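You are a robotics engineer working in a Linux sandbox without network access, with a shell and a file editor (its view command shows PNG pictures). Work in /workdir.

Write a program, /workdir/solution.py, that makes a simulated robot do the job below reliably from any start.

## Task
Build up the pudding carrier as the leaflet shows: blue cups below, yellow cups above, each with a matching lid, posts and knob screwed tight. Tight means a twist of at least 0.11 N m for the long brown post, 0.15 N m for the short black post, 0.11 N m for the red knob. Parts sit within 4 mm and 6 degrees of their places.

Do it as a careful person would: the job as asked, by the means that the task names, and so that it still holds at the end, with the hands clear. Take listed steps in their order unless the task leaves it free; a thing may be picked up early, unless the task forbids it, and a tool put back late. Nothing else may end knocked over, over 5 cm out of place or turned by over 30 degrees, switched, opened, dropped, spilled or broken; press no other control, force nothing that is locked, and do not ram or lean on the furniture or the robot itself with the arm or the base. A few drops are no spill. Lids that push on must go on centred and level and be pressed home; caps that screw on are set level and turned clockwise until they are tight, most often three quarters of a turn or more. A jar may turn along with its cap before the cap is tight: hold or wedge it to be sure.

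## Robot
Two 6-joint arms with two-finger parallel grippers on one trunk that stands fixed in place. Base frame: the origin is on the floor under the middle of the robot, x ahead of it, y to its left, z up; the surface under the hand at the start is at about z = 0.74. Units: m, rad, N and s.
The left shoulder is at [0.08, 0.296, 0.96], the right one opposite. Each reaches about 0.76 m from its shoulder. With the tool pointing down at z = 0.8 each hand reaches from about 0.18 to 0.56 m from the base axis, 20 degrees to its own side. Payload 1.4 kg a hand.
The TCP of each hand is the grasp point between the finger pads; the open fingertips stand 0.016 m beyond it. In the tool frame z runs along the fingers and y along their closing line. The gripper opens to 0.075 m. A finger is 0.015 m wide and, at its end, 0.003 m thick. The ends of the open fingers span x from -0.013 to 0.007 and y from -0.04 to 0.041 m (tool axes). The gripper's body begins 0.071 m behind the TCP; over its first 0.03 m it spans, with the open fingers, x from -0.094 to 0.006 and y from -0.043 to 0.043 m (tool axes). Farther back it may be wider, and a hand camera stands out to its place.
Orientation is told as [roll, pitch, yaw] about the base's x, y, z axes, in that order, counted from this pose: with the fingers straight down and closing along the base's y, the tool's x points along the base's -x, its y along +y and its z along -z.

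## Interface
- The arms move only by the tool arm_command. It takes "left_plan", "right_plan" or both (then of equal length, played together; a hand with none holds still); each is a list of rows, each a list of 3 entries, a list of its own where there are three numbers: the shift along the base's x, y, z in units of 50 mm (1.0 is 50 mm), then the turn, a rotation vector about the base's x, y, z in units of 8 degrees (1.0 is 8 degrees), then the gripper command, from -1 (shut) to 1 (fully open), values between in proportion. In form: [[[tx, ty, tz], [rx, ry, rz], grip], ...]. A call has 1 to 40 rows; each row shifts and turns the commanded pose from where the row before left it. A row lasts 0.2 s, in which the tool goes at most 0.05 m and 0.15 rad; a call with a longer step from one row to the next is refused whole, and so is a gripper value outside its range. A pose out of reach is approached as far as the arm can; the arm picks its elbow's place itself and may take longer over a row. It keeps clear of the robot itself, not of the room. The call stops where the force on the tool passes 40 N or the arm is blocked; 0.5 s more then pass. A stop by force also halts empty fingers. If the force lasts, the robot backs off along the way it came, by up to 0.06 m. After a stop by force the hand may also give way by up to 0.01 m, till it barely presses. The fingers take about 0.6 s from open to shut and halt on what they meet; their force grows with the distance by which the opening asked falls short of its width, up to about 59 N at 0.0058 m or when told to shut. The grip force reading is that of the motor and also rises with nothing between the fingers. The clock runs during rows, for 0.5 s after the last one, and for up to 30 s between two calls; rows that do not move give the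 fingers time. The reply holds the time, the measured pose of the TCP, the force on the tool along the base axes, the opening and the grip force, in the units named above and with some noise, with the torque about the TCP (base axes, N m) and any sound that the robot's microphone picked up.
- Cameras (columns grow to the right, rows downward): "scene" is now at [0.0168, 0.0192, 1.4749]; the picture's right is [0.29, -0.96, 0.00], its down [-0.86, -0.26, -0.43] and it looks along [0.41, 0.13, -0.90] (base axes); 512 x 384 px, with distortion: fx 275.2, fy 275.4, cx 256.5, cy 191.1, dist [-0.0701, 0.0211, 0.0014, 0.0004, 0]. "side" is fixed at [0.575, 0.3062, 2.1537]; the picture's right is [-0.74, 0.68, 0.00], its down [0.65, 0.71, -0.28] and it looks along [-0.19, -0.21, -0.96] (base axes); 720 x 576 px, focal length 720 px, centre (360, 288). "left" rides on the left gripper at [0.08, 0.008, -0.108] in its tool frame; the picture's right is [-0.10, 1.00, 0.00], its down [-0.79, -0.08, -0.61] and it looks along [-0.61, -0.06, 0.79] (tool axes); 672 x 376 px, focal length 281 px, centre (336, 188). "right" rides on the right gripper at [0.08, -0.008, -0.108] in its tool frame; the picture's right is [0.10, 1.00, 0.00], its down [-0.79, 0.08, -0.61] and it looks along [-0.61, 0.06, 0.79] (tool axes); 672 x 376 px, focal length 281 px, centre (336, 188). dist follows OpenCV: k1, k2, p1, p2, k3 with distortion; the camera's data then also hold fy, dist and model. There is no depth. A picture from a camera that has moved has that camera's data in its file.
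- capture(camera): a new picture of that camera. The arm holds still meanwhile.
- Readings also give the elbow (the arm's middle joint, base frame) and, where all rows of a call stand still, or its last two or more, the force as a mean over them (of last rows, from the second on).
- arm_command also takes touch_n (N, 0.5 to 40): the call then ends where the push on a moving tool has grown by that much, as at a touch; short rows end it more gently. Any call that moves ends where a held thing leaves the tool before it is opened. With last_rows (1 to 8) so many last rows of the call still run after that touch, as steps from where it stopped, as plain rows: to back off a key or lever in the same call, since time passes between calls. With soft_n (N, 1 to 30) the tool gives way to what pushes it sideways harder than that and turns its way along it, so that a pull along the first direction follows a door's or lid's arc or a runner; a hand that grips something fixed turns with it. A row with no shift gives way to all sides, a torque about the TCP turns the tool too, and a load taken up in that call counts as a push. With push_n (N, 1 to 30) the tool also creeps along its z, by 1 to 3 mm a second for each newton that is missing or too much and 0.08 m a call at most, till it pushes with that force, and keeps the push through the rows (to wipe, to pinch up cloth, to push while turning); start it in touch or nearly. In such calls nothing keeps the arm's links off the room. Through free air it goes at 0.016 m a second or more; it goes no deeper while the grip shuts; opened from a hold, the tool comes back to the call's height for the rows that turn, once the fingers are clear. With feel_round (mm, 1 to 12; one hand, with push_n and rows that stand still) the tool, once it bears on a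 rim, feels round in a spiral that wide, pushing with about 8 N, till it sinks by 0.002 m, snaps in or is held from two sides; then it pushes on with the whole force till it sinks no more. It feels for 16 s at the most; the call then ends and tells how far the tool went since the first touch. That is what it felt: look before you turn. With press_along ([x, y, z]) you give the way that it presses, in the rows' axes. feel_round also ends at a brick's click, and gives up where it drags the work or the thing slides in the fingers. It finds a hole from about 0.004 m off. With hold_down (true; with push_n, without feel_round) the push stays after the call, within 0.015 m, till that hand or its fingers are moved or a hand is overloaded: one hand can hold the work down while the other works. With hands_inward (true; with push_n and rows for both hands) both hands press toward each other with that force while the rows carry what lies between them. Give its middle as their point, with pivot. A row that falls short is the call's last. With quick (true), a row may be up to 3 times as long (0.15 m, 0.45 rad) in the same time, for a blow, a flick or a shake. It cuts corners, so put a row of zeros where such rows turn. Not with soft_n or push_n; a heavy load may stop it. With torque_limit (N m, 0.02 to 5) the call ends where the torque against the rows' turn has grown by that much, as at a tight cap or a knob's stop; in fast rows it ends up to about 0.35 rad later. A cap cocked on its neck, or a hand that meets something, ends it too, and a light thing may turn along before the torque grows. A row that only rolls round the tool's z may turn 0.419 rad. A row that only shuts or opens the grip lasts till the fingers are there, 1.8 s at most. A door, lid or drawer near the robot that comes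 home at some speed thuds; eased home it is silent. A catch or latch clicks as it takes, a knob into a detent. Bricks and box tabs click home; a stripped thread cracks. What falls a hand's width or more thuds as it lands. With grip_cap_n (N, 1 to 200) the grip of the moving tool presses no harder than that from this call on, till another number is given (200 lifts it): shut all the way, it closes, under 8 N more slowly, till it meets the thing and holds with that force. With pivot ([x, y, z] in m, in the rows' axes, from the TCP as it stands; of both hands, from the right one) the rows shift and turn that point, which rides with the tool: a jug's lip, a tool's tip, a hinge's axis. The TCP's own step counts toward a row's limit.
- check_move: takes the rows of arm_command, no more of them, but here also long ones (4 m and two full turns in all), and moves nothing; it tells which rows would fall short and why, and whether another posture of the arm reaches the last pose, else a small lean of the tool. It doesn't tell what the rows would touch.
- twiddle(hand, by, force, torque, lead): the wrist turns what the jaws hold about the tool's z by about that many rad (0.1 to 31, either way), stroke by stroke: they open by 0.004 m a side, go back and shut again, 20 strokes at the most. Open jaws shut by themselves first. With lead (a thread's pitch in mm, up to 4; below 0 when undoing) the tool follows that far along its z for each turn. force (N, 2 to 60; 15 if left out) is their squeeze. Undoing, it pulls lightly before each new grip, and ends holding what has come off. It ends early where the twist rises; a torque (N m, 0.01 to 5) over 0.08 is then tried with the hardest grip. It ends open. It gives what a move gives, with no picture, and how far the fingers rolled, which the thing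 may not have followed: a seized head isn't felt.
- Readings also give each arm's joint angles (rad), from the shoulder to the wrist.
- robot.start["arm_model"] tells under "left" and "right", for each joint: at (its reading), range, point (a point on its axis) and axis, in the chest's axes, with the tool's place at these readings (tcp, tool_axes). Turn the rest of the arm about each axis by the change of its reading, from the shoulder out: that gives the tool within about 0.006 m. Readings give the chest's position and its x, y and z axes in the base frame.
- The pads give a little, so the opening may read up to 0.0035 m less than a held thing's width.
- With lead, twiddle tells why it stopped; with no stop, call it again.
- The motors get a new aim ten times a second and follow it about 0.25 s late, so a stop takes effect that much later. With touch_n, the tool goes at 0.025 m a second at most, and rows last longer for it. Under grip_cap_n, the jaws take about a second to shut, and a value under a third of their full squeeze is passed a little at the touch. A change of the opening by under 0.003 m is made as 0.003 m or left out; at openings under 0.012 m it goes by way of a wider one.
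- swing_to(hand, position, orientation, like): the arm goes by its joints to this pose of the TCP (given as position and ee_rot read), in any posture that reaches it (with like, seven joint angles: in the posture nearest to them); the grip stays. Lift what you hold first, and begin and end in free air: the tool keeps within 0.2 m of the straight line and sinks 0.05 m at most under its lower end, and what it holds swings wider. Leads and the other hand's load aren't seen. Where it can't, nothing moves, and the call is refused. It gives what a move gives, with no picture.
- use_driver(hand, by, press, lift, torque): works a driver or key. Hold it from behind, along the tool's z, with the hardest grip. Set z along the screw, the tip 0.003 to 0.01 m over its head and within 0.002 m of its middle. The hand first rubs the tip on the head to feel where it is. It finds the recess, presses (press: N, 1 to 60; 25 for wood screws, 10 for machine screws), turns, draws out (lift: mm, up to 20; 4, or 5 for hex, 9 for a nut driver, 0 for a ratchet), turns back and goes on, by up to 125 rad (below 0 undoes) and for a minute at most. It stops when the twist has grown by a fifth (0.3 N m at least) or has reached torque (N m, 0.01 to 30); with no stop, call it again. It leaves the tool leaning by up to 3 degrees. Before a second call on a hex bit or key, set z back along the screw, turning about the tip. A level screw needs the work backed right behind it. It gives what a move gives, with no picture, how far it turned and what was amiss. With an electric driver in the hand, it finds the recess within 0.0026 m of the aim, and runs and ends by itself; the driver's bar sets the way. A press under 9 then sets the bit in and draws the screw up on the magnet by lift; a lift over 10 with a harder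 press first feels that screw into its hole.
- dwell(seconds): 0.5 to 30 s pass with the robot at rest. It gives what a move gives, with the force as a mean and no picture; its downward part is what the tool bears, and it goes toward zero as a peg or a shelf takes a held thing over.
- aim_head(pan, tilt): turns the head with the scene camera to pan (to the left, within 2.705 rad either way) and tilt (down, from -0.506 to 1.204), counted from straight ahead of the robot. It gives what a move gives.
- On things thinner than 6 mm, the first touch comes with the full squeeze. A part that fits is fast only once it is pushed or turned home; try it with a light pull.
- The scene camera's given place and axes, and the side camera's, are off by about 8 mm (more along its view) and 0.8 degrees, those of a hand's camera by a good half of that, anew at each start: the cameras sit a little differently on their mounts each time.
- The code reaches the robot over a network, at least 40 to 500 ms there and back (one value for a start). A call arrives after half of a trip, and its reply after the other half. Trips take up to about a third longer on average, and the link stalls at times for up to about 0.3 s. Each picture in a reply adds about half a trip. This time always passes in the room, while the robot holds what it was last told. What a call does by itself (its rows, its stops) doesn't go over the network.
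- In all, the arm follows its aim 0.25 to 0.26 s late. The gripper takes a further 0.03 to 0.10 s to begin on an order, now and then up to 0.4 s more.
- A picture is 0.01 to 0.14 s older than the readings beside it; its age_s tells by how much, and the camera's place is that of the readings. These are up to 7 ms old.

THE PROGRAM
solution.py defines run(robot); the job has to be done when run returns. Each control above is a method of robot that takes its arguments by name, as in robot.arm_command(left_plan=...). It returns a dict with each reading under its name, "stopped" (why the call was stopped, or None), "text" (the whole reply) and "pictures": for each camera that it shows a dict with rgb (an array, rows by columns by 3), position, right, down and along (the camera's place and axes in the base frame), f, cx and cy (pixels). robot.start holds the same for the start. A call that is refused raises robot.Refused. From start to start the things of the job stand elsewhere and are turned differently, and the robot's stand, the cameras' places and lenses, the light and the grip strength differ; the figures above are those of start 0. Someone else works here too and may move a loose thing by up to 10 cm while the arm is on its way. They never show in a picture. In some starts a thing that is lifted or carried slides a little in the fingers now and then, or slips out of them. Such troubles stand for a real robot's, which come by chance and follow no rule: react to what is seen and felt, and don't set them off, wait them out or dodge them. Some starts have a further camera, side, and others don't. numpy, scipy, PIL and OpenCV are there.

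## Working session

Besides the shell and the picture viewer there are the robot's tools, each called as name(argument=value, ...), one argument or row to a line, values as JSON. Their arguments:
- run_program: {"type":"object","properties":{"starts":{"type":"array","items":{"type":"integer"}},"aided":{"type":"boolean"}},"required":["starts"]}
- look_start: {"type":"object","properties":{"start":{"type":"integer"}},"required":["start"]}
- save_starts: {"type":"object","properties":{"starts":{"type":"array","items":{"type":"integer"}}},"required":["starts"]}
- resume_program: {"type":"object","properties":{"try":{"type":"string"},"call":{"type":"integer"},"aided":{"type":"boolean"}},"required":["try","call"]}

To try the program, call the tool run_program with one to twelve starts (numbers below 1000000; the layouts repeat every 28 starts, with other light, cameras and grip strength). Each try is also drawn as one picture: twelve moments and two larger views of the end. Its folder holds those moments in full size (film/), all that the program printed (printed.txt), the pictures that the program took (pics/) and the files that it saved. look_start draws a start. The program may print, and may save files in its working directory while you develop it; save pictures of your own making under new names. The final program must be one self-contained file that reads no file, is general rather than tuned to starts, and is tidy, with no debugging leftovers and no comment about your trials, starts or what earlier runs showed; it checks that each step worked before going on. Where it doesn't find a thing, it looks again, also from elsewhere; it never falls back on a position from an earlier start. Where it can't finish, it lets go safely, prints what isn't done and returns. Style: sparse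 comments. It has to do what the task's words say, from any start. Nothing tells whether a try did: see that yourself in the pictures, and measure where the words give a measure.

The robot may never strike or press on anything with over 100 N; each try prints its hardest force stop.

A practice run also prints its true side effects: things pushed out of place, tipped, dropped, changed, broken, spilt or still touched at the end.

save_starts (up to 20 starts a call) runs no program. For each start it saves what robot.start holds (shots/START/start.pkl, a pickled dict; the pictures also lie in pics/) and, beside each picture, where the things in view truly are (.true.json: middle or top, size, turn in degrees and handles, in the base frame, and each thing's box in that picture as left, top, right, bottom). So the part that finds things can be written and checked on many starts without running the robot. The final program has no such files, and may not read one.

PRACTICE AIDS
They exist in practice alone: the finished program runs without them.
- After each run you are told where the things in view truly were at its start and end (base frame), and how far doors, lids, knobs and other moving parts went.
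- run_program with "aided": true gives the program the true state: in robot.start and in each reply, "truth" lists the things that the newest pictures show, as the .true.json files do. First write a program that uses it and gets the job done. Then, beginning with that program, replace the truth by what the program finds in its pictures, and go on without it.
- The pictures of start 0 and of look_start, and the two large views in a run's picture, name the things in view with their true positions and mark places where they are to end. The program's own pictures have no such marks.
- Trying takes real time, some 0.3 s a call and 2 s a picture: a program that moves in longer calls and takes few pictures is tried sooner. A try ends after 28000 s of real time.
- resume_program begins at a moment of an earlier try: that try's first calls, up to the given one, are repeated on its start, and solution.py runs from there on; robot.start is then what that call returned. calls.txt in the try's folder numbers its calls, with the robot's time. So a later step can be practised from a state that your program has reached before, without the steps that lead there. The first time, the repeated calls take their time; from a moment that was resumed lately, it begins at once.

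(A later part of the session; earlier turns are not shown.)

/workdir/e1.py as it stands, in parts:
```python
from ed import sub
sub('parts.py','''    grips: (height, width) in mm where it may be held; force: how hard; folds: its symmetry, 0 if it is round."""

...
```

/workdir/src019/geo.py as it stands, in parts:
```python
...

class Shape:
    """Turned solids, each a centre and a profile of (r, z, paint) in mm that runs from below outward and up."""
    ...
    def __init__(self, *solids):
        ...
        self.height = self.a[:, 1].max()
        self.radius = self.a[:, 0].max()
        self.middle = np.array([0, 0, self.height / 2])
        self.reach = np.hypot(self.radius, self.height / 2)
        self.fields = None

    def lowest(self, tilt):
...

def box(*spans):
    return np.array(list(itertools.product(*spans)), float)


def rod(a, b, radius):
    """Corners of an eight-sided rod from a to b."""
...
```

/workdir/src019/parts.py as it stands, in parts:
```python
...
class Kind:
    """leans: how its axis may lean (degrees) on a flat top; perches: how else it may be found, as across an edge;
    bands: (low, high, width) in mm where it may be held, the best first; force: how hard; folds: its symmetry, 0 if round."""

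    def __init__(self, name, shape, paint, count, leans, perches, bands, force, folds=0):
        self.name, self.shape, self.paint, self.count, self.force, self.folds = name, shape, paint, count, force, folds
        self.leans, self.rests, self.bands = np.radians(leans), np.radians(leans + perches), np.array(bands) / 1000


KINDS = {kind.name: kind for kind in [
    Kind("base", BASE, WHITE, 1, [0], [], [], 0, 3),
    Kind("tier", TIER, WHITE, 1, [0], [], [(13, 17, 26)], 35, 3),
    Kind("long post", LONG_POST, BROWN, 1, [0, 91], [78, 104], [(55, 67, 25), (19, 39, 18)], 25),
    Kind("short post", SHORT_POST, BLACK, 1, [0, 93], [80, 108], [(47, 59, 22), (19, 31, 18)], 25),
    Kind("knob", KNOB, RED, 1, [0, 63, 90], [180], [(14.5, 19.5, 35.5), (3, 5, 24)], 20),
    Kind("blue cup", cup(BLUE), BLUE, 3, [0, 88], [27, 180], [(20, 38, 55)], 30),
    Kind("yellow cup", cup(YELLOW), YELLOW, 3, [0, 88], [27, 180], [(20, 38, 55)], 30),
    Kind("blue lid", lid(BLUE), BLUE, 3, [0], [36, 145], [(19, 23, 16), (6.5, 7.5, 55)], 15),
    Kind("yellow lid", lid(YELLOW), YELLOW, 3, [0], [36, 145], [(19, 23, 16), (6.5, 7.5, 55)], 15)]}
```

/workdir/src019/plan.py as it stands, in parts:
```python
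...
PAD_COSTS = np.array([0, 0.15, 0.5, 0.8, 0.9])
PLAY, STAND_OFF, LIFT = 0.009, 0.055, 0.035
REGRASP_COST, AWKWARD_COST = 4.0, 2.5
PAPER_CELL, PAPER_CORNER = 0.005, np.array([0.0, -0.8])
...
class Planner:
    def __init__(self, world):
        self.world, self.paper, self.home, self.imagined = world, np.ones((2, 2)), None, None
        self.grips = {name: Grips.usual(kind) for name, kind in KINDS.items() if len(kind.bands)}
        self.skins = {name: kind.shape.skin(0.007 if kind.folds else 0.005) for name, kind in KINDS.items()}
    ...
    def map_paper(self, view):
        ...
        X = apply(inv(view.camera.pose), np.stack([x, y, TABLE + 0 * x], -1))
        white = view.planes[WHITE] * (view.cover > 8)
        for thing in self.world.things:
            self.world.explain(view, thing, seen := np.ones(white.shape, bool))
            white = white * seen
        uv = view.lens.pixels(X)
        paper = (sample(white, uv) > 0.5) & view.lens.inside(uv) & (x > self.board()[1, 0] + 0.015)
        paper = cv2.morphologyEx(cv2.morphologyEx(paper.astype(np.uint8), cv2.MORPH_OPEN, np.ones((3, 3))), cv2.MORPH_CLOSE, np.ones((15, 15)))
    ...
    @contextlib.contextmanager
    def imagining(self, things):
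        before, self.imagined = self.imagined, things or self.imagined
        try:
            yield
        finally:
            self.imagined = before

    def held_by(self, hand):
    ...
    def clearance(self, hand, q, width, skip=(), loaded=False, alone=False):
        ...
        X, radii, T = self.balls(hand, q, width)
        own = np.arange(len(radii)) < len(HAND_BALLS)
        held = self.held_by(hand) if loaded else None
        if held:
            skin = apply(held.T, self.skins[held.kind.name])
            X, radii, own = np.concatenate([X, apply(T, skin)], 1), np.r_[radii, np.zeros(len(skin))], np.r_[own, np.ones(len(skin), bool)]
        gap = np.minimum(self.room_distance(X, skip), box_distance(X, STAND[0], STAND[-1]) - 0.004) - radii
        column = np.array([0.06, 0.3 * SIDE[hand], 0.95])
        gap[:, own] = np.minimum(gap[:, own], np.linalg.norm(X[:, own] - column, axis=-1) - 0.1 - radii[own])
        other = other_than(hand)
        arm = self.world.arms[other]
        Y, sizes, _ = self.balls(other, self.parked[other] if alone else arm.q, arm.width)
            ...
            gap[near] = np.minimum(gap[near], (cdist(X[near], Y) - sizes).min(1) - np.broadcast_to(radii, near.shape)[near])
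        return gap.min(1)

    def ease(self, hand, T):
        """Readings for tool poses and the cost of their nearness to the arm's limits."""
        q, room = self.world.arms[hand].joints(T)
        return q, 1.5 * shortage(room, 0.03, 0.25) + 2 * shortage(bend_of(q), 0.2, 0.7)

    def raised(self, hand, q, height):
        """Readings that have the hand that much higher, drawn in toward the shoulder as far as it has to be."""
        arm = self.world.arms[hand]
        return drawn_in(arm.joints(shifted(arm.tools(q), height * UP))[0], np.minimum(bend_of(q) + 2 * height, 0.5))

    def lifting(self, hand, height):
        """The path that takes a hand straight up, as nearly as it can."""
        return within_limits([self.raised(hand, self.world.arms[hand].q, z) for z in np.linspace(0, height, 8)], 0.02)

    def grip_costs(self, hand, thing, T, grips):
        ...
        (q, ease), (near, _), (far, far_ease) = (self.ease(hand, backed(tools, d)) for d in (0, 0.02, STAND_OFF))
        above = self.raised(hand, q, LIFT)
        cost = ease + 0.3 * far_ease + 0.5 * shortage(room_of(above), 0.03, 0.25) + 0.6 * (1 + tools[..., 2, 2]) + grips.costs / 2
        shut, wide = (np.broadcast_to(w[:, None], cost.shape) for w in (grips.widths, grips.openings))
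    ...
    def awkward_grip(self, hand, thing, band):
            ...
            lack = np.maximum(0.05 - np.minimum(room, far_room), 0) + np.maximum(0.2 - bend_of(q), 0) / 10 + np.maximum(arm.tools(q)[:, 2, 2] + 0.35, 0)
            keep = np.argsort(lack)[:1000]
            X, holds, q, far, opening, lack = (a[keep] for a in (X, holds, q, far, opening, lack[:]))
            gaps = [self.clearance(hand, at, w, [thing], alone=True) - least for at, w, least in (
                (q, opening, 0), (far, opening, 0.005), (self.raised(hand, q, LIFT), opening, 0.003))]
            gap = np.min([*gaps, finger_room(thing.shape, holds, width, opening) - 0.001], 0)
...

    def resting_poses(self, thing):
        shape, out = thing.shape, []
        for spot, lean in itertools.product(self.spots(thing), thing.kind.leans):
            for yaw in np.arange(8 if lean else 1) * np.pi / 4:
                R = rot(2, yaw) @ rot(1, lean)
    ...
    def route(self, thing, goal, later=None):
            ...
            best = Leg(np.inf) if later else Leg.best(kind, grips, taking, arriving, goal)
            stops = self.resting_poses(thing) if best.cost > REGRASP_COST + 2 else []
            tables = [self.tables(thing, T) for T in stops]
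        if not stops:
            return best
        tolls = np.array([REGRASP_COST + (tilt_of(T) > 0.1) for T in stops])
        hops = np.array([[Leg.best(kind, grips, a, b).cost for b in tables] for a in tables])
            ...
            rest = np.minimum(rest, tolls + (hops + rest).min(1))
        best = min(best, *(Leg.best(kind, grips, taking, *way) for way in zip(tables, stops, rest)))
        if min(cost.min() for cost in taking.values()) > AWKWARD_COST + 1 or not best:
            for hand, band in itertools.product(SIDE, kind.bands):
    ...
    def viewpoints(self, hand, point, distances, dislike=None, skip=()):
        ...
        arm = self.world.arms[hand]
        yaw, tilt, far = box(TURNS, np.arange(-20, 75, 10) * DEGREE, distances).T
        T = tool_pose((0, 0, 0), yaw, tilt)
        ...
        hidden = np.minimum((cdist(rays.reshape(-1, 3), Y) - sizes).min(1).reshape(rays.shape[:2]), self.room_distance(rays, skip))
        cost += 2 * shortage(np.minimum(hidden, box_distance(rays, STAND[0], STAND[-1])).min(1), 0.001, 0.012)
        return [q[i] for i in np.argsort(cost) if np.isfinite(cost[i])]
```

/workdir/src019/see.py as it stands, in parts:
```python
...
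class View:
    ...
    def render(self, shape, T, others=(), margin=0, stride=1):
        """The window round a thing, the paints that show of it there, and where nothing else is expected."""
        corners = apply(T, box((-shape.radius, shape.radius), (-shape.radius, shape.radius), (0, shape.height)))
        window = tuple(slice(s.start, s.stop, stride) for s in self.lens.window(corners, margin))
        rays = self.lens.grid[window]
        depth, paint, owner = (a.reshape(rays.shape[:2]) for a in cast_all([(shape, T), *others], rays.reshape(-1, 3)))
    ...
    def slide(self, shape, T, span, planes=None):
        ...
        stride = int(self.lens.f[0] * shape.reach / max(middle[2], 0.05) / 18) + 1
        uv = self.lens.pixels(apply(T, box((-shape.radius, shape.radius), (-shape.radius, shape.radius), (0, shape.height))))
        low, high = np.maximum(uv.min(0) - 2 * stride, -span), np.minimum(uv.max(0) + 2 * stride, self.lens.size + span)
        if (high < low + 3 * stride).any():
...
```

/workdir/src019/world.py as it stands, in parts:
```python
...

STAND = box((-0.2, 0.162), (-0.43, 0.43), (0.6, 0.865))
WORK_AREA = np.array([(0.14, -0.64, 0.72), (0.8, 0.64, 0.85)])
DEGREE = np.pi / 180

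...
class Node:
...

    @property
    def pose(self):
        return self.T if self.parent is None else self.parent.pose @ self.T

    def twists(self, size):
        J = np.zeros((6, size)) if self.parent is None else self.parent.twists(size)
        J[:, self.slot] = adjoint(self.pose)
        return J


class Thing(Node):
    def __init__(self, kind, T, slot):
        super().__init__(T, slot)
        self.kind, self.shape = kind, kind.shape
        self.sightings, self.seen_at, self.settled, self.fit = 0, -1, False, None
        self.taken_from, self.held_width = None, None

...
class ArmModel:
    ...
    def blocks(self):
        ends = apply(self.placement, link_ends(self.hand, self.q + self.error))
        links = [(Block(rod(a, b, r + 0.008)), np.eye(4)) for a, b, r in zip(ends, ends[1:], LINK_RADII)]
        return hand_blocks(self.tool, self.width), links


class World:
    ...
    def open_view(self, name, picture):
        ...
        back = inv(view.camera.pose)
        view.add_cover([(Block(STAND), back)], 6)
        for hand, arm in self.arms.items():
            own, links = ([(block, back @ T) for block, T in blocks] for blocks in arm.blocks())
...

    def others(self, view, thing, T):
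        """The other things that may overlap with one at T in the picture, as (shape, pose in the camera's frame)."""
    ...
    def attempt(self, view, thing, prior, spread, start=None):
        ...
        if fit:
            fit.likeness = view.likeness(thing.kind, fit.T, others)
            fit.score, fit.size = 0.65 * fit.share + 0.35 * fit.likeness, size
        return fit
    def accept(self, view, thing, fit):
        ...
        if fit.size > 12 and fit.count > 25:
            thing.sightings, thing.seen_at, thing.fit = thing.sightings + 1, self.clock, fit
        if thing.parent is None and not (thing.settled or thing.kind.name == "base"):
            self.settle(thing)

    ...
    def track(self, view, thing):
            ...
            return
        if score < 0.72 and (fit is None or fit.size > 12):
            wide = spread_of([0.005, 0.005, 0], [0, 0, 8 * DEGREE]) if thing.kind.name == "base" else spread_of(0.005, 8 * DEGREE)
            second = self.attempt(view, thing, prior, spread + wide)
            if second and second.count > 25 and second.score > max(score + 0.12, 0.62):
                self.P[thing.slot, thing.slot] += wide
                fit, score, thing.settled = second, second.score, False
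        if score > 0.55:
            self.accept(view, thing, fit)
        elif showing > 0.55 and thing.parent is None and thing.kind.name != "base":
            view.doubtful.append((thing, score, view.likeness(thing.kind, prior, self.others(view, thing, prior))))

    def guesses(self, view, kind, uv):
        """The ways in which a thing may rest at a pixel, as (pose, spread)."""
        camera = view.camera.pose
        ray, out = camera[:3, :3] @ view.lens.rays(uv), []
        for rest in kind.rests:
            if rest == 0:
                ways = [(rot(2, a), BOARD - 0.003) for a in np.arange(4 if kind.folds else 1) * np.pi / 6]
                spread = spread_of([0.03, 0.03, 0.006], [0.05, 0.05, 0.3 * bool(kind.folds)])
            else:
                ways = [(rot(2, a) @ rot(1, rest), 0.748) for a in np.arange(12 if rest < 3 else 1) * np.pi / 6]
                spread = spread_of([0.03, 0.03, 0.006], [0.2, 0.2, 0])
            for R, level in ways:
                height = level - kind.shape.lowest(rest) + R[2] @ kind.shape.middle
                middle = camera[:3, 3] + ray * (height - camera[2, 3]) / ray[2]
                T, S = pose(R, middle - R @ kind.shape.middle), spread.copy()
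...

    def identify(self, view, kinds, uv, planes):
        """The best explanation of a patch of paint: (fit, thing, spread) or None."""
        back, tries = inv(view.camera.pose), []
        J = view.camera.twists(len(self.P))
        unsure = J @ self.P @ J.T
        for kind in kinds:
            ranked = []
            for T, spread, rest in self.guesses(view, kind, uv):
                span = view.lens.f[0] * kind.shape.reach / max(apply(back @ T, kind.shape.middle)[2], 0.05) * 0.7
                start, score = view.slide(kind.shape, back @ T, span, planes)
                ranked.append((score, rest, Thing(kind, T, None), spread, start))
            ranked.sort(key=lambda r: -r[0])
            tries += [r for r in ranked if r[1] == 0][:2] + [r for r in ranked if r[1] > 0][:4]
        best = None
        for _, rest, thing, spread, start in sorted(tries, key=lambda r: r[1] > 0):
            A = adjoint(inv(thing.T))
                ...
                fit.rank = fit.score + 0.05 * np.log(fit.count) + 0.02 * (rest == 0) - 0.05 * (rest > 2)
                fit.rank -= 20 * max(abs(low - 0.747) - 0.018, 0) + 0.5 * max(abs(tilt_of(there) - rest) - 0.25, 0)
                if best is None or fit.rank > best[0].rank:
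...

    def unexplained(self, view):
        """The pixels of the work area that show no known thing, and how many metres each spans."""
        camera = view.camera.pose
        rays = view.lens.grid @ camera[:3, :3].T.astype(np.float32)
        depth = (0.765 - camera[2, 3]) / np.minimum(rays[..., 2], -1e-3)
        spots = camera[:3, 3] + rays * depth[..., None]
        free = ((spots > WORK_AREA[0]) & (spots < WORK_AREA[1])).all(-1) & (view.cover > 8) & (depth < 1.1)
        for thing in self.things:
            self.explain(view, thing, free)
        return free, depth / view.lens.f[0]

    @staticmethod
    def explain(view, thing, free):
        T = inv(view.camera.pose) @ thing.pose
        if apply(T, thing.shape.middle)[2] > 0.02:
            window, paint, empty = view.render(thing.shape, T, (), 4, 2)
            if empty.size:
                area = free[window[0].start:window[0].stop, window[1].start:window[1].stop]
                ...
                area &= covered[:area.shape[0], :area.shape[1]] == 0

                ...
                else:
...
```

```bash
cd /workdir; cat t_tr.py; for s in 6 9 12 18 20 25; do echo == $s; a=$(grep "set tier" runs/019_start$s/dev.txt | head -1 | cut -d'|' -f1); b=$(grep "screw short" runs/019_start$s/dev.txt | head -1 | cut -d'|' -f1); grep "set tier" runs/019_start$s/dev.txt | cut -c1-100; python3 t_tr.py 019_start$s $a ${b:-490} tier long | cut -c1-300 | tr '\n' ';'; echo; done
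```

```text
import sys; sys.path.insert(0,'src')
from devlog import *
L=readlog('runs/'+sys.argv[1]); a,b=int(sys.argv[2]),int(sys.argv[3]); n=-1; last=None
for name,kw,d in L:
    if name.startswith('note'): continue
    n+=1
    if a<=n<=b and d.get('truth'):
        T=d['truth']; g=lambda s:[t for t in T if s in t['name']]
        if n==a or last is None: print(T[0])
        s=' '.join('%s %s'%(k,' '.join('%.1f/z%.1f'%(t.get('yaw',t.get('turn',0)),t['centre'][2]*1000) for t in g(k))) for k in sys.argv[4:])
        if s!=last: print(n,s)
        last=s
== 6
361|694   set tier True 0.78 [0.9 0.1 0.3 0.2] [ 0.193 -0.831  0.108]
{'name': 'upper tier', 'centre': [0.479, 0.055, 0.849], 'size': [0.176, 0.176, 0.02], 'yaw': -96.0, 'tilt': 0, 'foot_top_z': [0.839, 0.859]};361 tier -96.0/z849.0 long -36.0/z819.0;380 tier -96.0/z850.0 long -36.0/z819.0;405 tier -97.0/z850.0 long -36.0/z819.0;442 tier -97.0/z849.0 long -36.0/z819.0;444 tier -97.0/z850.0 long -36.0/z819.0;446 tier -97.0/z849.0 long -36.0/z819.0;487 tier -98.0/z849.0 long -36.0/z819.0;488 tier -97.0/z849.0 long -36.0/z819.0;
== 9
330|580   set tier True 0.82 [0.7 1.2 0.2 0.1] [-0.7    0.101  1.192]
{'name': 'upper tier', 'centre': [0.476, -0.097, 0.849], 'size': [0.176, 0.176, 0.02], 'yaw': 145.0, 'tilt': 0, 'foot_top_z': [0.839, 0.859]};330 tier 145.0/z849.0 long -142.0/z819.0;348 tier 144.0/z850.0 long -142.0/z819.0;386 tier 144.0/z849.0 long -142.0/z819.0;388 tier 144.0/z850.0 long -142.0/z819.0;392 tier 144.0/z849.0 long -142.0/z819.0;457 tier 143.0/z849.0 long -142.0/z819.0;496 tier 143.0/z849.0 long -141.0/z819.0;497 tier 143.0/z849.0 long -142.0/z819.0;
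== 12
362|669   set tier True 0.79 [0.2 1.5 0.2 0.1] [0.039 0.244 1.541]
{'name': 'upper tier', 'centre': [0.427, -0.097, 0.85], 'size': [0.176, 0.176, 0.02], 'yaw': 26.0, 'tilt': 0, 'foot_top_z': [0.84, 0.86]};362 tier 26.0/z850.0 long 103.0/z820.0;381 tier 24.0/z850.0 long 101.0/z820.0;382 tier 23.0/z850.0 long 101.0/z820.0;402 tier 23.0/z851.0 long 101.0/z820.0;405 tier 23.0/z850.0 long 101.0/z820.0;446 tier 24.0/z850.0 long 101.0/z820.0;
== 18
342|555   set tier True 0.78 [0.8 0.3 0.3 0. ] [-0.039 -0.773  0.263]
{'name': 'upper tier', 'centre': [0.479, 0.055, 0.849], 'size': [0.176, 0.176, 0.02], 'yaw': -97.0, 'tilt': 0, 'foot_top_z': [0.839, 0.859]};342 tier -97.0/z849.0 long 127.0/z819.0;362 tier -96.0/z850.0 long 127.0/z819.0;381 tier -98.0/z850.0 long 127.0/z819.0;403 tier -98.0/z849.0 long 127.0/z819.0;
== 20
336|622   set tier True 0.82 [0.7 1.4 0.2 0.1] [-0.646 -0.216  1.381]
{'name': 'upper tier', 'centre': [0.475, -0.097, 0.849], 'size': [0.176, 0.176, 0.02], 'yaw': -95.0, 'tilt': 0, 'foot_top_z': [0.839, 0.859]};336 tier -95.0/z849.0 long 52.0/z819.0;353 tier -95.0/z850.0 long 52.0/z819.0;369 tier -96.0/z850.0 long 52.0/z819.0;376 tier -97.0/z850.0 long 52.0/z819.0;395 tier -97.0/z849.0 long 52.0/z819.0;413 tier -97.0/z850.0 long 52.0/z819.0;414 tier -97.0/z849.0 long 52.0/z819.0;417 tier -97.0/z850.0 long 52.0/z819.0;420 tier -98.0/z849.0 long 52.0/z819.0;441 tier -97.0/z850.0 long 52.0/z819.0;442 tier -97.0/z849.0 long 52.0/z819.0;
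== 25
376|746   set tier True 0.82 [ 0.3  1.   0.4 -0.3] [-0.092 -0.245  1.004]
{'name': 'upper tier', 'centre': [0.383, 0.005, 0.849], 'size': [0.176, 0.176, 0.02], 'yaw': 141.0, 'tilt': 0, 'foot_top_z': [0.839, 0.859]};376 tier 141.0/z849.0 long 110.0/z819.0;406 tier 141.0/z850.0 long 110.0/z819.0;441 tier 140.0/z850.0 long 110.0/z819.0;
```

```bash
cd /workdir; cat ed.py; cp -r src src021; python3 - <<'EOF'
from ed import sub
sub('geo.py','''        self.radius = self.a[:, 0].max()
''','''        self.radius = self.a[:, 0].max()
        self.ledge = self.a[self.a[:, 0] == self.radius, 1].max()
''')
sub('parts.py','''    """leans: how its axis may lean (degrees) on a flat top; perches: how else it may be found, as across an edge;
    bands: (low, high, width) in mm where it may be held, the best first; force: how hard; folds: its symmetry, 0 if round."""

    def __init__(self, name, shape, paint, count, leans, perches, bands, force, folds=0):
        self.name, self.shape, self.paint, self.count, self.force, self.folds = name, shape, paint, count, force, folds
        self.leans, self.rests, self.bands = np.radians(leans), np.radians(leans + perches), np.array(bands) / 1000
''','''    """leans: how its axis may lean (degrees) on a flat top; perches: how else it may be found, as across an edge;
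    flops: leans from which it rights itself; bands: (low, high, width) in mm where it may be held, the best first;
    force: how hard; folds: its symmetry, 0 if round."""

    def __init__(self, name, shape, paint, count, weight, leans, perches, bands, force, folds=0, flops=()):
        self.name, self.shape, self.paint, self.count, self.weight = name, shape, paint, count, weight
        self.leans, self.rests, self.releases = (np.radians([*leans, *more]) for more in ((), perches, flops))
        self.bands, self.force, self.folds = np.array(bands) / 1000, force, folds
''',
'Kind("base", BASE, WHITE, 1, [0], [], [], 0, 3)','Kind("base", BASE, WHITE, 1, 0, [0], [], [], 0, folds=3)',
'Kind("tier", TIER, WHITE, 1, [0], [], [(13, 17, 26)], 35, 3)','Kind("tier", TIER, WHITE, 1, 2.6, [0], [], [(13, 17, 26)], 35, folds=3)',
'LONG_POST, BROWN, 1, [0','LONG_POST, BROWN, 1, 0.2, [0','SHORT_POST, BLACK, 1, [0','SHORT_POST, BLACK, 1, 0.2, [0','KNOB, RED, 1, [0','KNOB, RED, 1, 0.1, [0',
'cup(BLUE), BLUE, 3, [0','cup(BLUE), BLUE, 3, 1.3, [0','cup(YELLOW), YELLOW, 3, [0','cup(YELLOW), YELLOW, 3, 1.3, [0',
'lid(BLUE), BLUE, 3, [0], [36, 145], [(19, 23, 16), (6.5, 7.5, 55)], 15)','lid(BLUE), BLUE, 3, 0.1, [0], [36, 145], [(19, 23, 16), (6.5, 7.5, 55)], 15, flops=[35, 60])',
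'lid(YELLOW), YELLOW, 3, [0], [36, 145], [(19, 23, 16), (6.5, 7.5, 55)], 15)','lid(YELLOW), YELLOW, 3, 0.1, [0], [36, 145], [(19, 23, 16), (6.5, 7.5, 55)], 15, flops=[35, 60])')
sub('world.py',
'''STAND = box((-0.2, 0.162), (-0.43, 0.43), (0.6, 0.865))
WORK_AREA = np.array([(0.14, -0.64, 0.72), (0.8, 0.64, 0.85)])
''','''STAND = np.array([(-0.2, -0.43, 0.8), (0.162, 0.43, 0.865)])
WORK_AREA = np.array([(0.12, -0.64, 0.72), (0.82, 0.64, 0.93)])
''',
'''        self.sightings, self.seen_at, self.settled, self.fit = 0, -1, False, None
''','''        self.sightings, self.misses, self.seen_at, self.settled, self.fit = 0, 0, -1, False, None
''',
'''    @property
    def middle(self):
        return apply(self.pose, self.shape.middle)
''','''    @property
    def in_carrier(self):
        return self.placed or self.kind.name == "base"

    @property
    def loose(self):
        return not (self.in_carrier or self.held)

    @property
    def middle(self):
        return apply(self.pose, self.shape.middle)
''',
'''np.eye(4)

    def allot''','''np.eye(4)
        self.stand = STAND.copy()

    def allot''',
'''        view.add_cover([(Block(STAND), back)], 6)
''','''        view.add_cover([(Block(box(*self.stand.T)), back)], 4)
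''',
'''    def others(self, view, thing, T):''','''    def find_stand(self, view):
        """Measures where the grey top of the robot's stand ends, as the things are placed."""
        x, y = np.mgrid[-0.025:0.025:0.0005, -0.15:0.15:0.005]
        X = apply(inv(view.camera.pose), np.stack([STAND[1, 0] + x, y, STAND[1, 2] + 0 * x], -1))
        rgb = sample(cv2.GaussianBlur(view.rgb, (0, 0), 1), view.lens.pixels(X))
        self.stand[1, 0] = STAND[1, 0] + x[np.median(np.gradient(rgb[..., 0] - rgb[..., 2], axis=0), 1).argmax(), 0]

    def others(self, view, thing, T):''',
'''            fit.likeness = view.likeness(thing.kind, fit.T, others)
''','''            fit.likeness = 0.75 if thing.parent else view.likeness(thing.kind, fit.T, others)
''',
'''            thing.sightings, thing.seen_at, thing.fit = thing.sightings + 1, self.clock, fit
        if thing.parent is None and not (thing.settled or thing.kind.name == "base"):
''','''            thing.sightings, thing.misses, thing.seen_at, thing.fit = thing.sightings + 1, 0, self.clock, fit
        if thing.loose and not thing.settled:
''',
'''        if score < 0.72 and (fit is None or fit.size > 12):
            wide = spread_of([0.005, 0.005, 0], [0, 0, 8 * DEGREE]) if thing.kind.name == "base" else spread_of(0.005, 8 * DEGREE)
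            second = self.attempt(view, thing, prior, spread + wide)
            if second and second.count > 25 and second.score > max(score + 0.12, 0.62):
                self.P[thing.slot, thing.slot] += wide
                fit, score, thing.settled = second, second.score, False
        if score > 0.55:
            self.accept(view, thing, fit)
        elif showing > 0.55 and thing.parent is None and thing.kind.name != "base":
            view.doubtful.append((thing, score, view.likeness(thing.kind, prior, self.others(view, thing, prior))))

    def guesses(self, view, kind, uv):
        """The ways in which a thing may rest at a pixel, as (pose, spread)."""
        camera = view.camera.pose
        ray, out = camera[:3, :3] @ view.lens.rays(uv), []
        for rest in kind.rests:
            if rest == 0:
                ways = [(rot(2, a), BOARD - 0.003) for a in np.arange(4 if kind.folds else 1) * np.pi / 6]
                spread = spread_of([0.03, 0.03, 0.006], [0.05, 0.05, 0.3 * bool(kind.folds)])
            else:
                ways = [(rot(2, a) @ rot(1, rest), 0.748) for a in np.arange(12 if rest < 3 else 1) * np.pi / 6]
                spread = spread_of([0.03, 0.03, 0.006], [0.2, 0.2, 0])
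            for R, level in ways:
                height = level - kind.shape.lowest(rest) + R[2] @ kind.shape.middle
''','''        wide = self.leeway(thing)
        if score < 0.72 and wide.any() and (fit is None or fit.size > 12):
            second = self.attempt(view, thing, prior, spread + wide)
            if second and second.count > 25 and second.score > max(score + 0.12, 0.62):
                self.P[thing.slot, thing.slot] += wide
                fit, score, thing.settled = second, second.score, thing.settled and thing.placed
        if score > 0.55:
            self.accept(view, thing, fit)
        elif showing > 0.55 and thing.loose:
            view.doubtful.append((thing, score, view.likeness(thing.kind, prior, self.others(view, thing, prior))))
        elif showing > 0.55 and fit and fit.size > 12:
            thing.misses += 1

    @staticmethod
    def leeway(thing):
        """How far a thing may have moved unnoticed."""
        if thing.kind.name == "base":
            return spread_of([0.005, 0.005, 0], [0, 0, 8 * DEGREE])
        if thing.placed and thing.settled:
            return spread_of(0.0005, [3 * DEGREE, 3 * DEGREE, 8 * DEGREE]) * bool(thing.kind.folds)
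        return spread_of(0.005, 8 * DEGREE)

    def levels(self, view, uv):
        """The heights at which a thing seen at a pixel may rest: by the board, or on the carrier."""
        camera, out = view.camera.pose, [(TABLE + BOARD) / 2]
        ray = camera[:3, :3] @ view.lens.rays(uv)
        for thing in self.things:
            top = apply(thing.pose, (0, 0, thing.shape.ledge))
            spot = camera[:3, 3] + ray * (top[2] + 0.015 - camera[2, 3]) / ray[2]
            if thing.in_carrier and np.hypot(*(spot - top)[:2]) < thing.shape.radius + 0.015 and np.abs(np.subtract(out, top[2])).min() > 0.01:
                out.append(top[2])
        return out

    def guesses(self, view, kind, uv, level):
        """The ways in which a thing may rest at a pixel, as (pose, spread, lean)."""
        camera = view.camera.pose
        ray, out = camera[:3, :3] @ view.lens.rays(uv), []
        for rest in kind.rests:
            if rest == 0:
                lean = 0.05 if level < BOARD else 0.15
                ways = [(rot(2, a), 0.004) for a in np.arange(4 if kind.folds else 1) * np.pi / 6]
                spread = spread_of([0.03, 0.03, 0.006], [lean, lean, 0.3 * bool(kind.folds)])
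            else:
                ways = [(rot(2, a) @ rot(1, rest), 0.001) for a in np.arange(12 if rest < 3 else 1) * np.pi / 6]
                spread = spread_of([0.03, 0.03, 0.006], [0.2, 0.2, 0])
            for R, above in ways:
                height = level + above - kind.shape.lowest(rest) + R[2] @ kind.shape.middle
''',
'''        for kind in kinds:
            ranked = []
            for T, spread, rest in self.guesses(view, kind, uv):
                span = view.lens.f[0] * kind.shape.reach / max(apply(back @ T, kind.shape.middle)[2], 0.05) * 0.7
                start, score = view.slide(kind.shape, back @ T, span, planes)
                ranked.append((score, rest, Thing(kind, T, None), spread, start))
''','''        for level, kind in itertools.product(self.levels(view, uv), kinds):
            ranked = []
            for T, spread, rest in self.guesses(view, kind, uv, level):
                span = view.lens.f[0] * kind.shape.reach / max(apply(back @ T, kind.shape.middle)[2], 0.05) * 0.7
                start, score = view.slide(kind.shape, back @ T, span, planes)
                ranked.append((score, rest, level, Thing(kind, T, None), spread, start))
''',
'''        for _, rest, thing, spread, start in sorted''','''        for _, rest, level, thing, spread, start in sorted''',
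'''abs(low - 0.747) - 0.018''','''abs(low - level) - 0.018''',
'''    def unexplained(self, view):
        """The pixels of the work area that show no known thing, and how many metres each spans."""
        camera = view.camera.pose
        rays = view.lens.grid @ camera[:3, :3].T.astype(np.float32)
        depth = (0.765 - camera[2, 3]) / np.minimum(rays[..., 2], -1e-3)
        spots = camera[:3, 3] + rays * depth[..., None]
        free = ((spots > WORK_AREA[0]) & (spots < WORK_AREA[1])).all(-1) & (view.cover > 8) & (depth < 1.1)
        for thing in self.things:
            self.explain(view, thing, free)
        return free, depth / view.lens.f[0]

    @staticmethod
    def explain(view, thing, free):
        T = inv(view.camera.pose) @ thing.pose
        if apply(T, thing.shape.middle)[2] > 0.02:
            window, paint, empty = view.render(thing.shape, T, (), 4, 2)
            if empty.size:
                area = free[window[0].start:window[0].stop, window[1].start:window[1].stop]
                covered = cv2.dilate((~empty).astype(np.uint8), np.ones((3, 3))).repeat(2, 0).repeat(2, 1)
                area &= covered[:area.shape[0], :area.shape[1]] == 0

    def discover(self, view, kinds):
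        free, scale = self.unexplained(view)
        for paint in dict.fromkeys(kind.paint for kind in kinds):
            group = [kind for kind in kinds if kind.paint == paint]
            radius = min(kind.shape.radius for kind in group)
            fresh, failures = free.copy(), 0
            while failures < 3 and fresh.any():
                size = max(int(radius / np.median(scale[fresh])), 2)
                mask = ((view.planes[paint] > 0.5) & fresh & free).astype(np.float32)
                dense = cv2.blur(cv2.blur(mask, (size + 1,) * 2), (size + 1,) * 2) * mask
                y, x = np.unravel_index(dense.argmax(), dense.shape)
                if dense[y, x] < 0.25:
                    break
                planes = {p: np.where(free, plane, np.minimum(plane, 0.4)) for p, plane in view.planes.items()}
                found = self.identify(view, group, np.array([x, y], float), planes)
                if found and self.admit(view, *found):
                    self.explain(view, found[1], free)
                else:
                    failures += 1
                fresh &= np.hypot(*np.ogrid[-y:fresh.shape[0] - y, -x:fresh.shape[1] - x]) > (0.5 if found else 1.3) * size
''','''    def chart(self, view):
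        """Notes where the pixels of a view lie on the table and which paint each should show, -1 where a loose thing is."""
        camera = view.camera.pose
        rays = view.lens.grid @ camera[:3, :3].T.astype(np.float32)
        view.depth = (0.765 - camera[2, 3]) / np.minimum(rays[..., 2], -1e-3)
        view.spots = camera[:3, 3].astype(np.float32) + rays * view.depth[..., None]
        view.expected, nearest = np.zeros(view.cover[::2, ::2].shape, int), np.full(view.cover[::2, ::2].shape, np.inf)
        for thing in self.things:
            T = inv(camera) @ thing.pose
            if apply(T, thing.shape.middle)[2] > 0.02:
                window = tuple(slice(s.start // 2, (s.stop + 1) // 2) for s in view.lens.window(apply(T, thing.shape.hull)))
                rays = view.lens.grid[::2, ::2][window]
                depth, paint, _ = (a.reshape(rays.shape[:2]) for a in cast_all([(thing.shape, T)], rays.reshape(-1, 3)))
                view.expected[window] = np.where(depth < nearest[window], paint if thing.in_carrier else -1, view.expected[window])
                nearest[window] = np.minimum(nearest[window], depth)

    @staticmethod
    def unexplained(view, paint):
        """The pixels where nothing that is known accounts for a paint."""
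        known = cv2.dilate(np.isin(view.expected, (-1, paint)).astype(np.uint8), np.ones((3, 3))).repeat(2, 0).repeat(2, 1)
        return (known[:view.cover.shape[0], :view.cover.shape[1]] == 0) & (view.cover > 8)

    def suspects(self, view, kind):
        """The pixels where a thing of some kind is looked for: all if one is lacking, else those near the hand
        to which one that is out of sight may have been moved."""
        inside = ((view.spots > WORK_AREA[0]) & (view.spots < WORK_AREA[1])).all(-1) & (view.depth < 1.1)
        if kind in self.wanted() and not (kind.folds and self.of(kind.name)):
            return inside
        strays = [t for t in self.of(kind.name) if t.loose and t.seen_at < self.clock and self.showing(view, t) < 0.3]
        near = [((view.spots - t.middle.astype(np.float32)) ** 2).sum(-1) < 0.13 ** 2 for t in strays]
        return inside & (view.depth < 0.3) & np.any(near, 0)

    def discover(self, view):
        self.chart(view)
        for paint in dict.fromkeys(kind.paint for kind in KINDS.values()):
            areas = {kind: self.suspects(view, kind) for kind in KINDS.values() if kind.paint == paint}
            group, fresh, failures = [kind for kind in areas if areas[kind].any()], np.any(list(areas.values()), 0), 0
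            while failures < 3 and fresh.any():
                size = max(int(min(kind.shape.radius for kind in group) * view.lens.f[0] / np.median(view.depth[fresh])), 2)
                mask = ((view.planes[paint] > 0.5) & fresh & self.unexplained(view, paint)).astype(np.float32)
                dense = cv2.blur(cv2.blur(mask, (size + 1,) * 2), (size + 1,) * 2) * mask
                y, x = np.unravel_index(dense.argmax(), dense.shape)
                if dense[y, x] < 0.25:
                    break
                found = self.identify(view, [kind for kind in areas if kind in group or not kind.folds], np.array([x, y], float))
                if found and self.admit(view, *found):
                    self.chart(view)
                else:
                    failures += 1
                fresh &= np.hypot(*np.ogrid[-y:fresh.shape[0] - y, -x:fresh.shape[1] - x]) > (0.5 if found else 1.3) * size
''',
'''    def identify(self, view, kinds, uv, planes):
        """The best explanation of a patch of paint: (fit, thing, spread) or None."""
        back, tries = inv(view.camera.pose), []
''','''    def identify(self, view, kinds, uv):
        """The best explanation of a patch of paint: (fit, thing, spread) or None."""
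        back, tries, free = inv(view.camera.pose), [], self.unexplained(view, kinds[0].paint)
        planes = {p: np.where(free, plane, np.minimum(plane, 0.4)) for p, plane in view.planes.items()}
''',
'''        thing.slot = self.allot(spread)
        self.things.append(thing)
''','''        kin = [t for t in self.of(thing.kind.name) if t.sightings > 1]
        strays = [t for t in kin if t.loose and t.seen_at < self.clock and np.linalg.norm(t.middle - middle) < 0.13]
        if len(kin) >= thing.kind.count and strays and fit.size > 12:
            self.forget(min(strays, key=lambda t: np.linalg.norm(t.middle - middle)))
        thing.slot = self.allot(spread)
        self.things.append(thing)
''',
'''            self.discover(view, [kind for kind in self.wanted() if not (kind.folds and self.of(kind.name))])
''','''            self.discover(view)
''',
'''        for thing, score, likeness in view.doubtful:
            self.reconsider(view, thing, score, likeness)
''','''        for thing, score, likeness in view.doubtful:
            if thing in self.things:
                self.reconsider(view, thing, score, likeness)
''',
'''        uv = view.lens.pixels(apply(inv(view.camera.pose), thing.middle))
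        free = self.unexplained(view)[0]
        planes = {p: np.where(free, plane, np.minimum(plane, 0.4)) for p, plane in view.planes.items()}
        found = self.identify(view, kinds, uv, planes)
''','''        self.chart(view)
        found = self.identify(view, kinds, view.lens.pixels(apply(inv(view.camera.pose), thing.middle)))
''')
sub('geo.py','''        self.reach = np.hypot(self.radius, self.height / 2)
''','''        self.reach = np.hypot(self.radius, self.height / 2)
        self.hull = box((-self.radius, self.radius), (-self.radius, self.radius), (0, self.height))
''','''def box(*spans):
    return np.array(list(itertools.product(*spans)), float)


''','''''','''class Shape:''','''def box(*spans):
    return np.array(list(itertools.product(*spans)), float)


class Shape:''')
sub('see.py','''        corners = apply(T, box((-shape.radius, shape.radius), (-shape.radius, shape.radius), (0, shape.height)))
        window = tuple(slice(s.start, s.stop, stride) for s in self.lens.window(corners, margin))
''','''        window = tuple(slice(s.start, s.stop, stride) for s in self.lens.window(apply(T, shape.hull), margin))
''','''apply(T, box((-shape.radius, shape.radius), (-shape.radius, shape.radius), (0, shape.height))))
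        low''','''apply(T, shape.hull))
        low''')
EOF
cat t_w1.py
```

```text
def sub(path,*pairs):
    path='/workdir/src/'+path; s=open(path).read()
    for a,b in zip(pairs[::2],pairs[1::2]):
        assert s.count(a)==1,(s.count(a),a)
        s=s.replace(a,b)
    open(path,'w').write(s)
import sys; sys.path.insert(0,'src')
from devview import *; from lib0 import load; from mont import mont
import time
np.set_printoptions(precision=1,suppress=True,linewidth=200)
ims=[]
for s in map(int,sys.argv[1:]):
    d,truth=load(s); W=World(); feed(W,d); t=time.time()
    for c in ('scene','right','left'):
        v=W.observe(c,d['pictures'][c]); ims.append(overlay(W,v))
    out,extra=compare(W,truth); ok=[o for o in out if o[1] is not None]; m=np.median([o[1] for o in ok],0) if ok else 0
    print(s,'%.0fs'%(time.time()-t),'base',[b.middle.round(3).tolist() for b in W.of('base')],'off',m,'miss',[o[0] for o in out if o[1] is None],'bad',[(o[0],(o[1]-m).round(),round(o[2])) for o in ok if np.linalg.norm(o[1]-m)>6 or abs(o[2])>10],'extra',[(e.kind.name,e.middle.round(2).tolist()) for e in extra])
mont(ims[:9],'v/a.png',3,.9,False)
```

```bash
cd /workdir; python3 - <<'EOF'
from ed import sub
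sub('world.py','''        strays = [t for t in self.of(kind.name) if t.loose and t.seen_at < self.clock and self.showing(view, t) < 0.3]
''','''        strays = [t for t in self.of(kind.name) if t.loose and t.seen_at < self.clock
                  and np.linalg.norm(t.middle - view.camera.pose[:3, 3]) < 0.4 and self.showing(view, t) < 0.3]
''')
sub('plan.py',
'''PLAY, STAND_OFF, LIFT = 0.009, 0.055, 0.035
''','''PLAY, STAND_OFF, SHORT_STAND_OFF, LIFT = 0.009, 0.055, 0.04, 0.035
COLUMN_RADIUS = 0.056
''',
'''        self.world, self.paper, self.home, self.imagined = world, np.ones((2, 2)), None, None
''','''        self.world, self.paper, self.home, self.imagined, self.slack = world, np.ones((2, 2)), None, None, 0.0
''',
'''        white = view.planes[WHITE] * (view.cover > 8)
        for thing in self.world.things:
            self.world.explain(view, thing, seen := np.ones(white.shape, bool))
            white = white * seen
        uv = view.lens.pixels(X)
''','''        white, uv = view.planes[WHITE] * self.world.unexplained(view, WHITE), view.lens.pixels(X)
''',
'''    def imagining(self, things):
        before, self.imagined = self.imagined, things or self.imagined
        try:
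            yield
        finally:
            self.imagined = before
''','''    def imagining(self, things, slack=0.0):
        """Plans for other things than stand there now, with all gaps taken as wider by slack."""
        before = self.imagined, self.slack
        self.imagined, self.slack = things or self.imagined, self.slack + slack
        try:
            yield
        finally:
            self.imagined, self.slack = before
''',
'''        gap = np.minimum(self.room_distance(X, skip), box_distance(X, STAND[0], STAND[-1]) - 0.004) - radii
        column = np.array([0.06, 0.3 * SIDE[hand], 0.95])
        gap[:, own] = np.minimum(gap[:, own], np.linalg.norm(X[:, own] - column, axis=-1) - 0.1 - radii[own])
        other = other_than(hand)
''','''        gap = np.minimum(self.room_distance(X, skip), box_distance(X, *self.world.stand) - 0.001) - radii
        other = other_than(hand)
''',
'''        own = np.arange(len(radii)) < len(HAND_BALLS)
        held =''','''        held =''',
'''            X, radii, own = np.concatenate([X, apply(T, skin)], 1), np.r_[radii, np.zeros(len(skin))], np.r_[own, np.ones(len(skin), bool)]
''','''            X, radii = np.concatenate([X, apply(T, skin)], 1), np.r_[radii, np.zeros(len(skin))]
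''',
'''        return gap.min(1)

''','''        return np.minimum(gap.min(1) + self.slack, self.own_gap(hand, q, width))

    @staticmethod
    def own_gap(hand, q, width):
        """The least gap from a hand to its own arm and to the stand, as the robot reckons it from its readings."""
        points, _, T = chain(hand, q)
        X = hand_centres(width) @ T[..., :3, :3].swapaxes(-1, -2) + T[..., None, :3, 3]
        root, shoulder, elbow = (points[:, None, k] for k in range(3))
        along = np.clip(((X - shoulder) * (elbow - shoulder)).sum(-1, keepdims=True) / UPPER_ARM ** 2, 0, 1)
        gaps = (box_distance(X, *STAND), np.linalg.norm(X - shoulder - along * (elbow - shoulder), axis=-1) - LINK_RADII[0],
                np.linalg.norm(np.maximum((X - root) * (1, 1, 0), (X - root) * (1, 1, 1) - 0.06 * UP), axis=-1) - COLUMN_RADIUS)
        return (np.min(gaps, 0) - HAND_BALLS[:, 3]).min(1)

''',
'''    def raised(self, hand, q, height):
        """Readings that have the hand that much higher, drawn in toward the shoulder as far as it has to be."""
        arm = self.world.arms[hand]
        return drawn_in(arm.joints(shifted(arm.tools(q), height * UP))[0], np.minimum(bend_of(q) + 2 * height, 0.5))

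    def lifting(self, hand, height):
        """The path that takes a hand straight up, as nearly as it can."""
        return within_limits([self.raised(hand, self.world.arms[hand].q, z) for z in np.linspace(0, height, 8)], 0.02)
''','''    def raised(self, hand, q, height, slope=0.0):
        """Readings that have the hand that much higher, drawn in toward the shoulder as far as it has to be."""
        arm = self.world.arms[hand]
        return drawn_in(arm.joints(shifted(arm.tools(q), (slope * height, 0, height)))[0], np.minimum(bend_of(q) + 2 * height, 0.5))

    def slope(self, thing, T):
        """How far ahead a thing at the pose T has to go for each step up, to get out from under the stand."""
        X = apply(T, self.skins[thing.kind.name])
        return 1.2 * max(self.world.stand[1, 0] + 0.014 - X[:, 0].min(), 0) / LIFT * (np.abs(X[:, 1]).min() < STAND[1, 1] + 0.01)

    def lifting(self, hand, height):
        """The path that takes a hand straight up, as nearly as it can."""
        held = self.held_by(hand)
        slope = self.slope(held, held.pose) if held else 0.0
        return within_limits([self.raised(hand, self.world.arms[hand].q, z, slope) for z in np.linspace(0, height, 8)], 0.02)
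''',
'''        above = self.raised(hand, q, LIFT)
''','''        above = self.raised(hand, q, LIFT, self.slope(thing, T))
''',
'''            keep = np.argsort(lack)[:1000]
            X, holds, q, far, opening, lack = (a[keep] for a in (X, holds, q, far, opening, lack[:]))
''','''            lack += np.maximum(np.abs(np.arccos(np.cos(slant))[:, None] - thing.kind.releases).min(1) - 50 * DEGREE, 0)
            keep = np.argsort(lack)[:1000]
            X, holds, q, far, opening, lack = (a[keep] for a in (X, holds, q, far, opening, lack))
''',
'''(self.raised(hand, q, LIFT), opening, 0.003))]''','''(self.raised(hand, q, LIFT, self.slope(thing, thing.pose)), opening, 0.003))]''',
'''    def resting_poses(self, thing):
        shape, out = thing.shape, []
        for spot, lean in itertools.product(self.spots(thing), thing.kind.leans):
''','''    def resting_poses(self, thing, leans):
        shape, out = thing.shape, []
        for spot, lean in itertools.product(self.spots(thing), leans):
''',
'''            stops = self.resting_poses(thing) if best.cost > REGRASP_COST + 2 else []
            tables = [self.tables(thing, T) for T in stops]
        if not stops:
            return best
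''','''            stops = self.resting_poses(thing, kind.leans) if best.cost > REGRASP_COST + 2 else []
            tables = [self.tables(thing, T) for T in stops]
        if not stops:
            return best
''',
'''        best = min(best, *(Leg.best(kind, grips, taking, *way) for way in zip(tables, stops, rest)))
        if min(''','''        if tilt_of(thing.pose) > 0.3:
            for T in self.resting_poses(thing, kind.releases[len(kind.leans):]):
                nearest = np.argmin([np.linalg.norm((T - stop)[:2, 3]) for stop in stops])
                stops, tables, rest = stops + [T], tables + [self.tables(thing, T)], np.append(rest, rest[nearest] + FLOP_COST)
        best = min(best, *(Leg.best(kind, grips, taking, *way) for way in zip(tables, stops, rest)))
        if min(''',
'REGRASP_COST, AWKWARD_COST = 4.0, 2.5','REGRASP_COST, AWKWARD_COST, FLOP_COST = 4.0, 2.5, 3.0',
'''            q, room = self.world.arms[hand].joints(T)
            ok = (room > 0.1) & (q[:, 2] - ELBOW_BEND > 0.4)
''','''            (q, room), (far, far_room) = (self.world.arms[hand].joints(backed(T, d)) for d in (0, SHORT_STAND_OFF))
            ok = (room > 0.1) & (bend_of(q) > 0.4) & (far_room > 0.04) & (bend_of(far) > 0.25)
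''',
'np.arange(-20, 75, 10) * DEGREE, distances','np.arange(-50, 75, 10) * DEGREE, distances',
'box_distance(rays, STAND[0], STAND[-1])','box_distance(rays, *self.world.stand)')
sub('plan.py','''        stops, tables, rest = stops + [T], tables + [self.tables(thing, T)], np.append(rest, rest[nearest] + FLOP_COST)
''','''        stops, tables, rest = stops + [T], tables + [self.tables(thing, T)], np.append(rest, rest[nearest] + FLOP_COST)
''')
EOF
sed -n '/def route/,/def leaving/p' src/plan.py
```

```text
    def route(self, thing, goal, later=None):
        """The first leg of the cheapest way to bring a thing to its goal, by new grips if need be.
        With later, the things as they will stand when its turn comes, it is only put aside till then."""
        kind, grips, taking = thing.kind, self.grips[thing.kind.name], self.tables(thing, thing.pose)
        with self.imagining(later):
            arriving = self.tables(thing, goal)
            best = Leg(np.inf) if later else Leg.best(kind, grips, taking, arriving, goal)
            stops = self.resting_poses(thing, kind.leans) if best.cost > REGRASP_COST + 2 else []
            tables = [self.tables(thing, T) for T in stops]
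        if not stops:
            return best
        tolls = np.array([REGRASP_COST + (tilt_of(T) > 0.1) for T in stops])
        hops = np.array([[Leg.best(kind, grips, a, b).cost for b in tables] for a in tables])
        rest = tolls + [Leg.best(kind, grips, a, arriving).cost for a in tables]
        for _ in range(2):
            rest = np.minimum(rest, tolls + (hops + rest).min(1))
        if tilt_of(thing.pose) > 0.3:
            for T in self.resting_poses(thing, kind.releases[len(kind.leans):]):
                nearest = np.argmin([np.linalg.norm((T - stop)[:2, 3]) for stop in stops])
                stops, tables, rest = stops + [T], tables + [self.tables(thing, T)], np.append(rest, rest[nearest] + FLOP_COST)
        best = min(best, *(Leg.best(kind, grips, taking, *way) for way in zip(tables, stops, rest)))
        if min(cost.min() for cost in taking.values()) > AWKWARD_COST + 1 or not best:
            for hand, band in itertools.product(SIDE, kind.bands):
                cost, odd = self.awkward_grip(hand, thing, band)
                if odd:
                    taking = {hand: np.where(TURNS == 0, cost + AWKWARD_COST, np.inf)[None]}
                    best = min(best, *(Leg.best(kind, odd, taking, self.tables(thing, T, odd, [hand]), T, more) for T, more in zip(stops, rest)))
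        return best

    def leaving(self, hand, thing, goal, hover, bonus=None):
```

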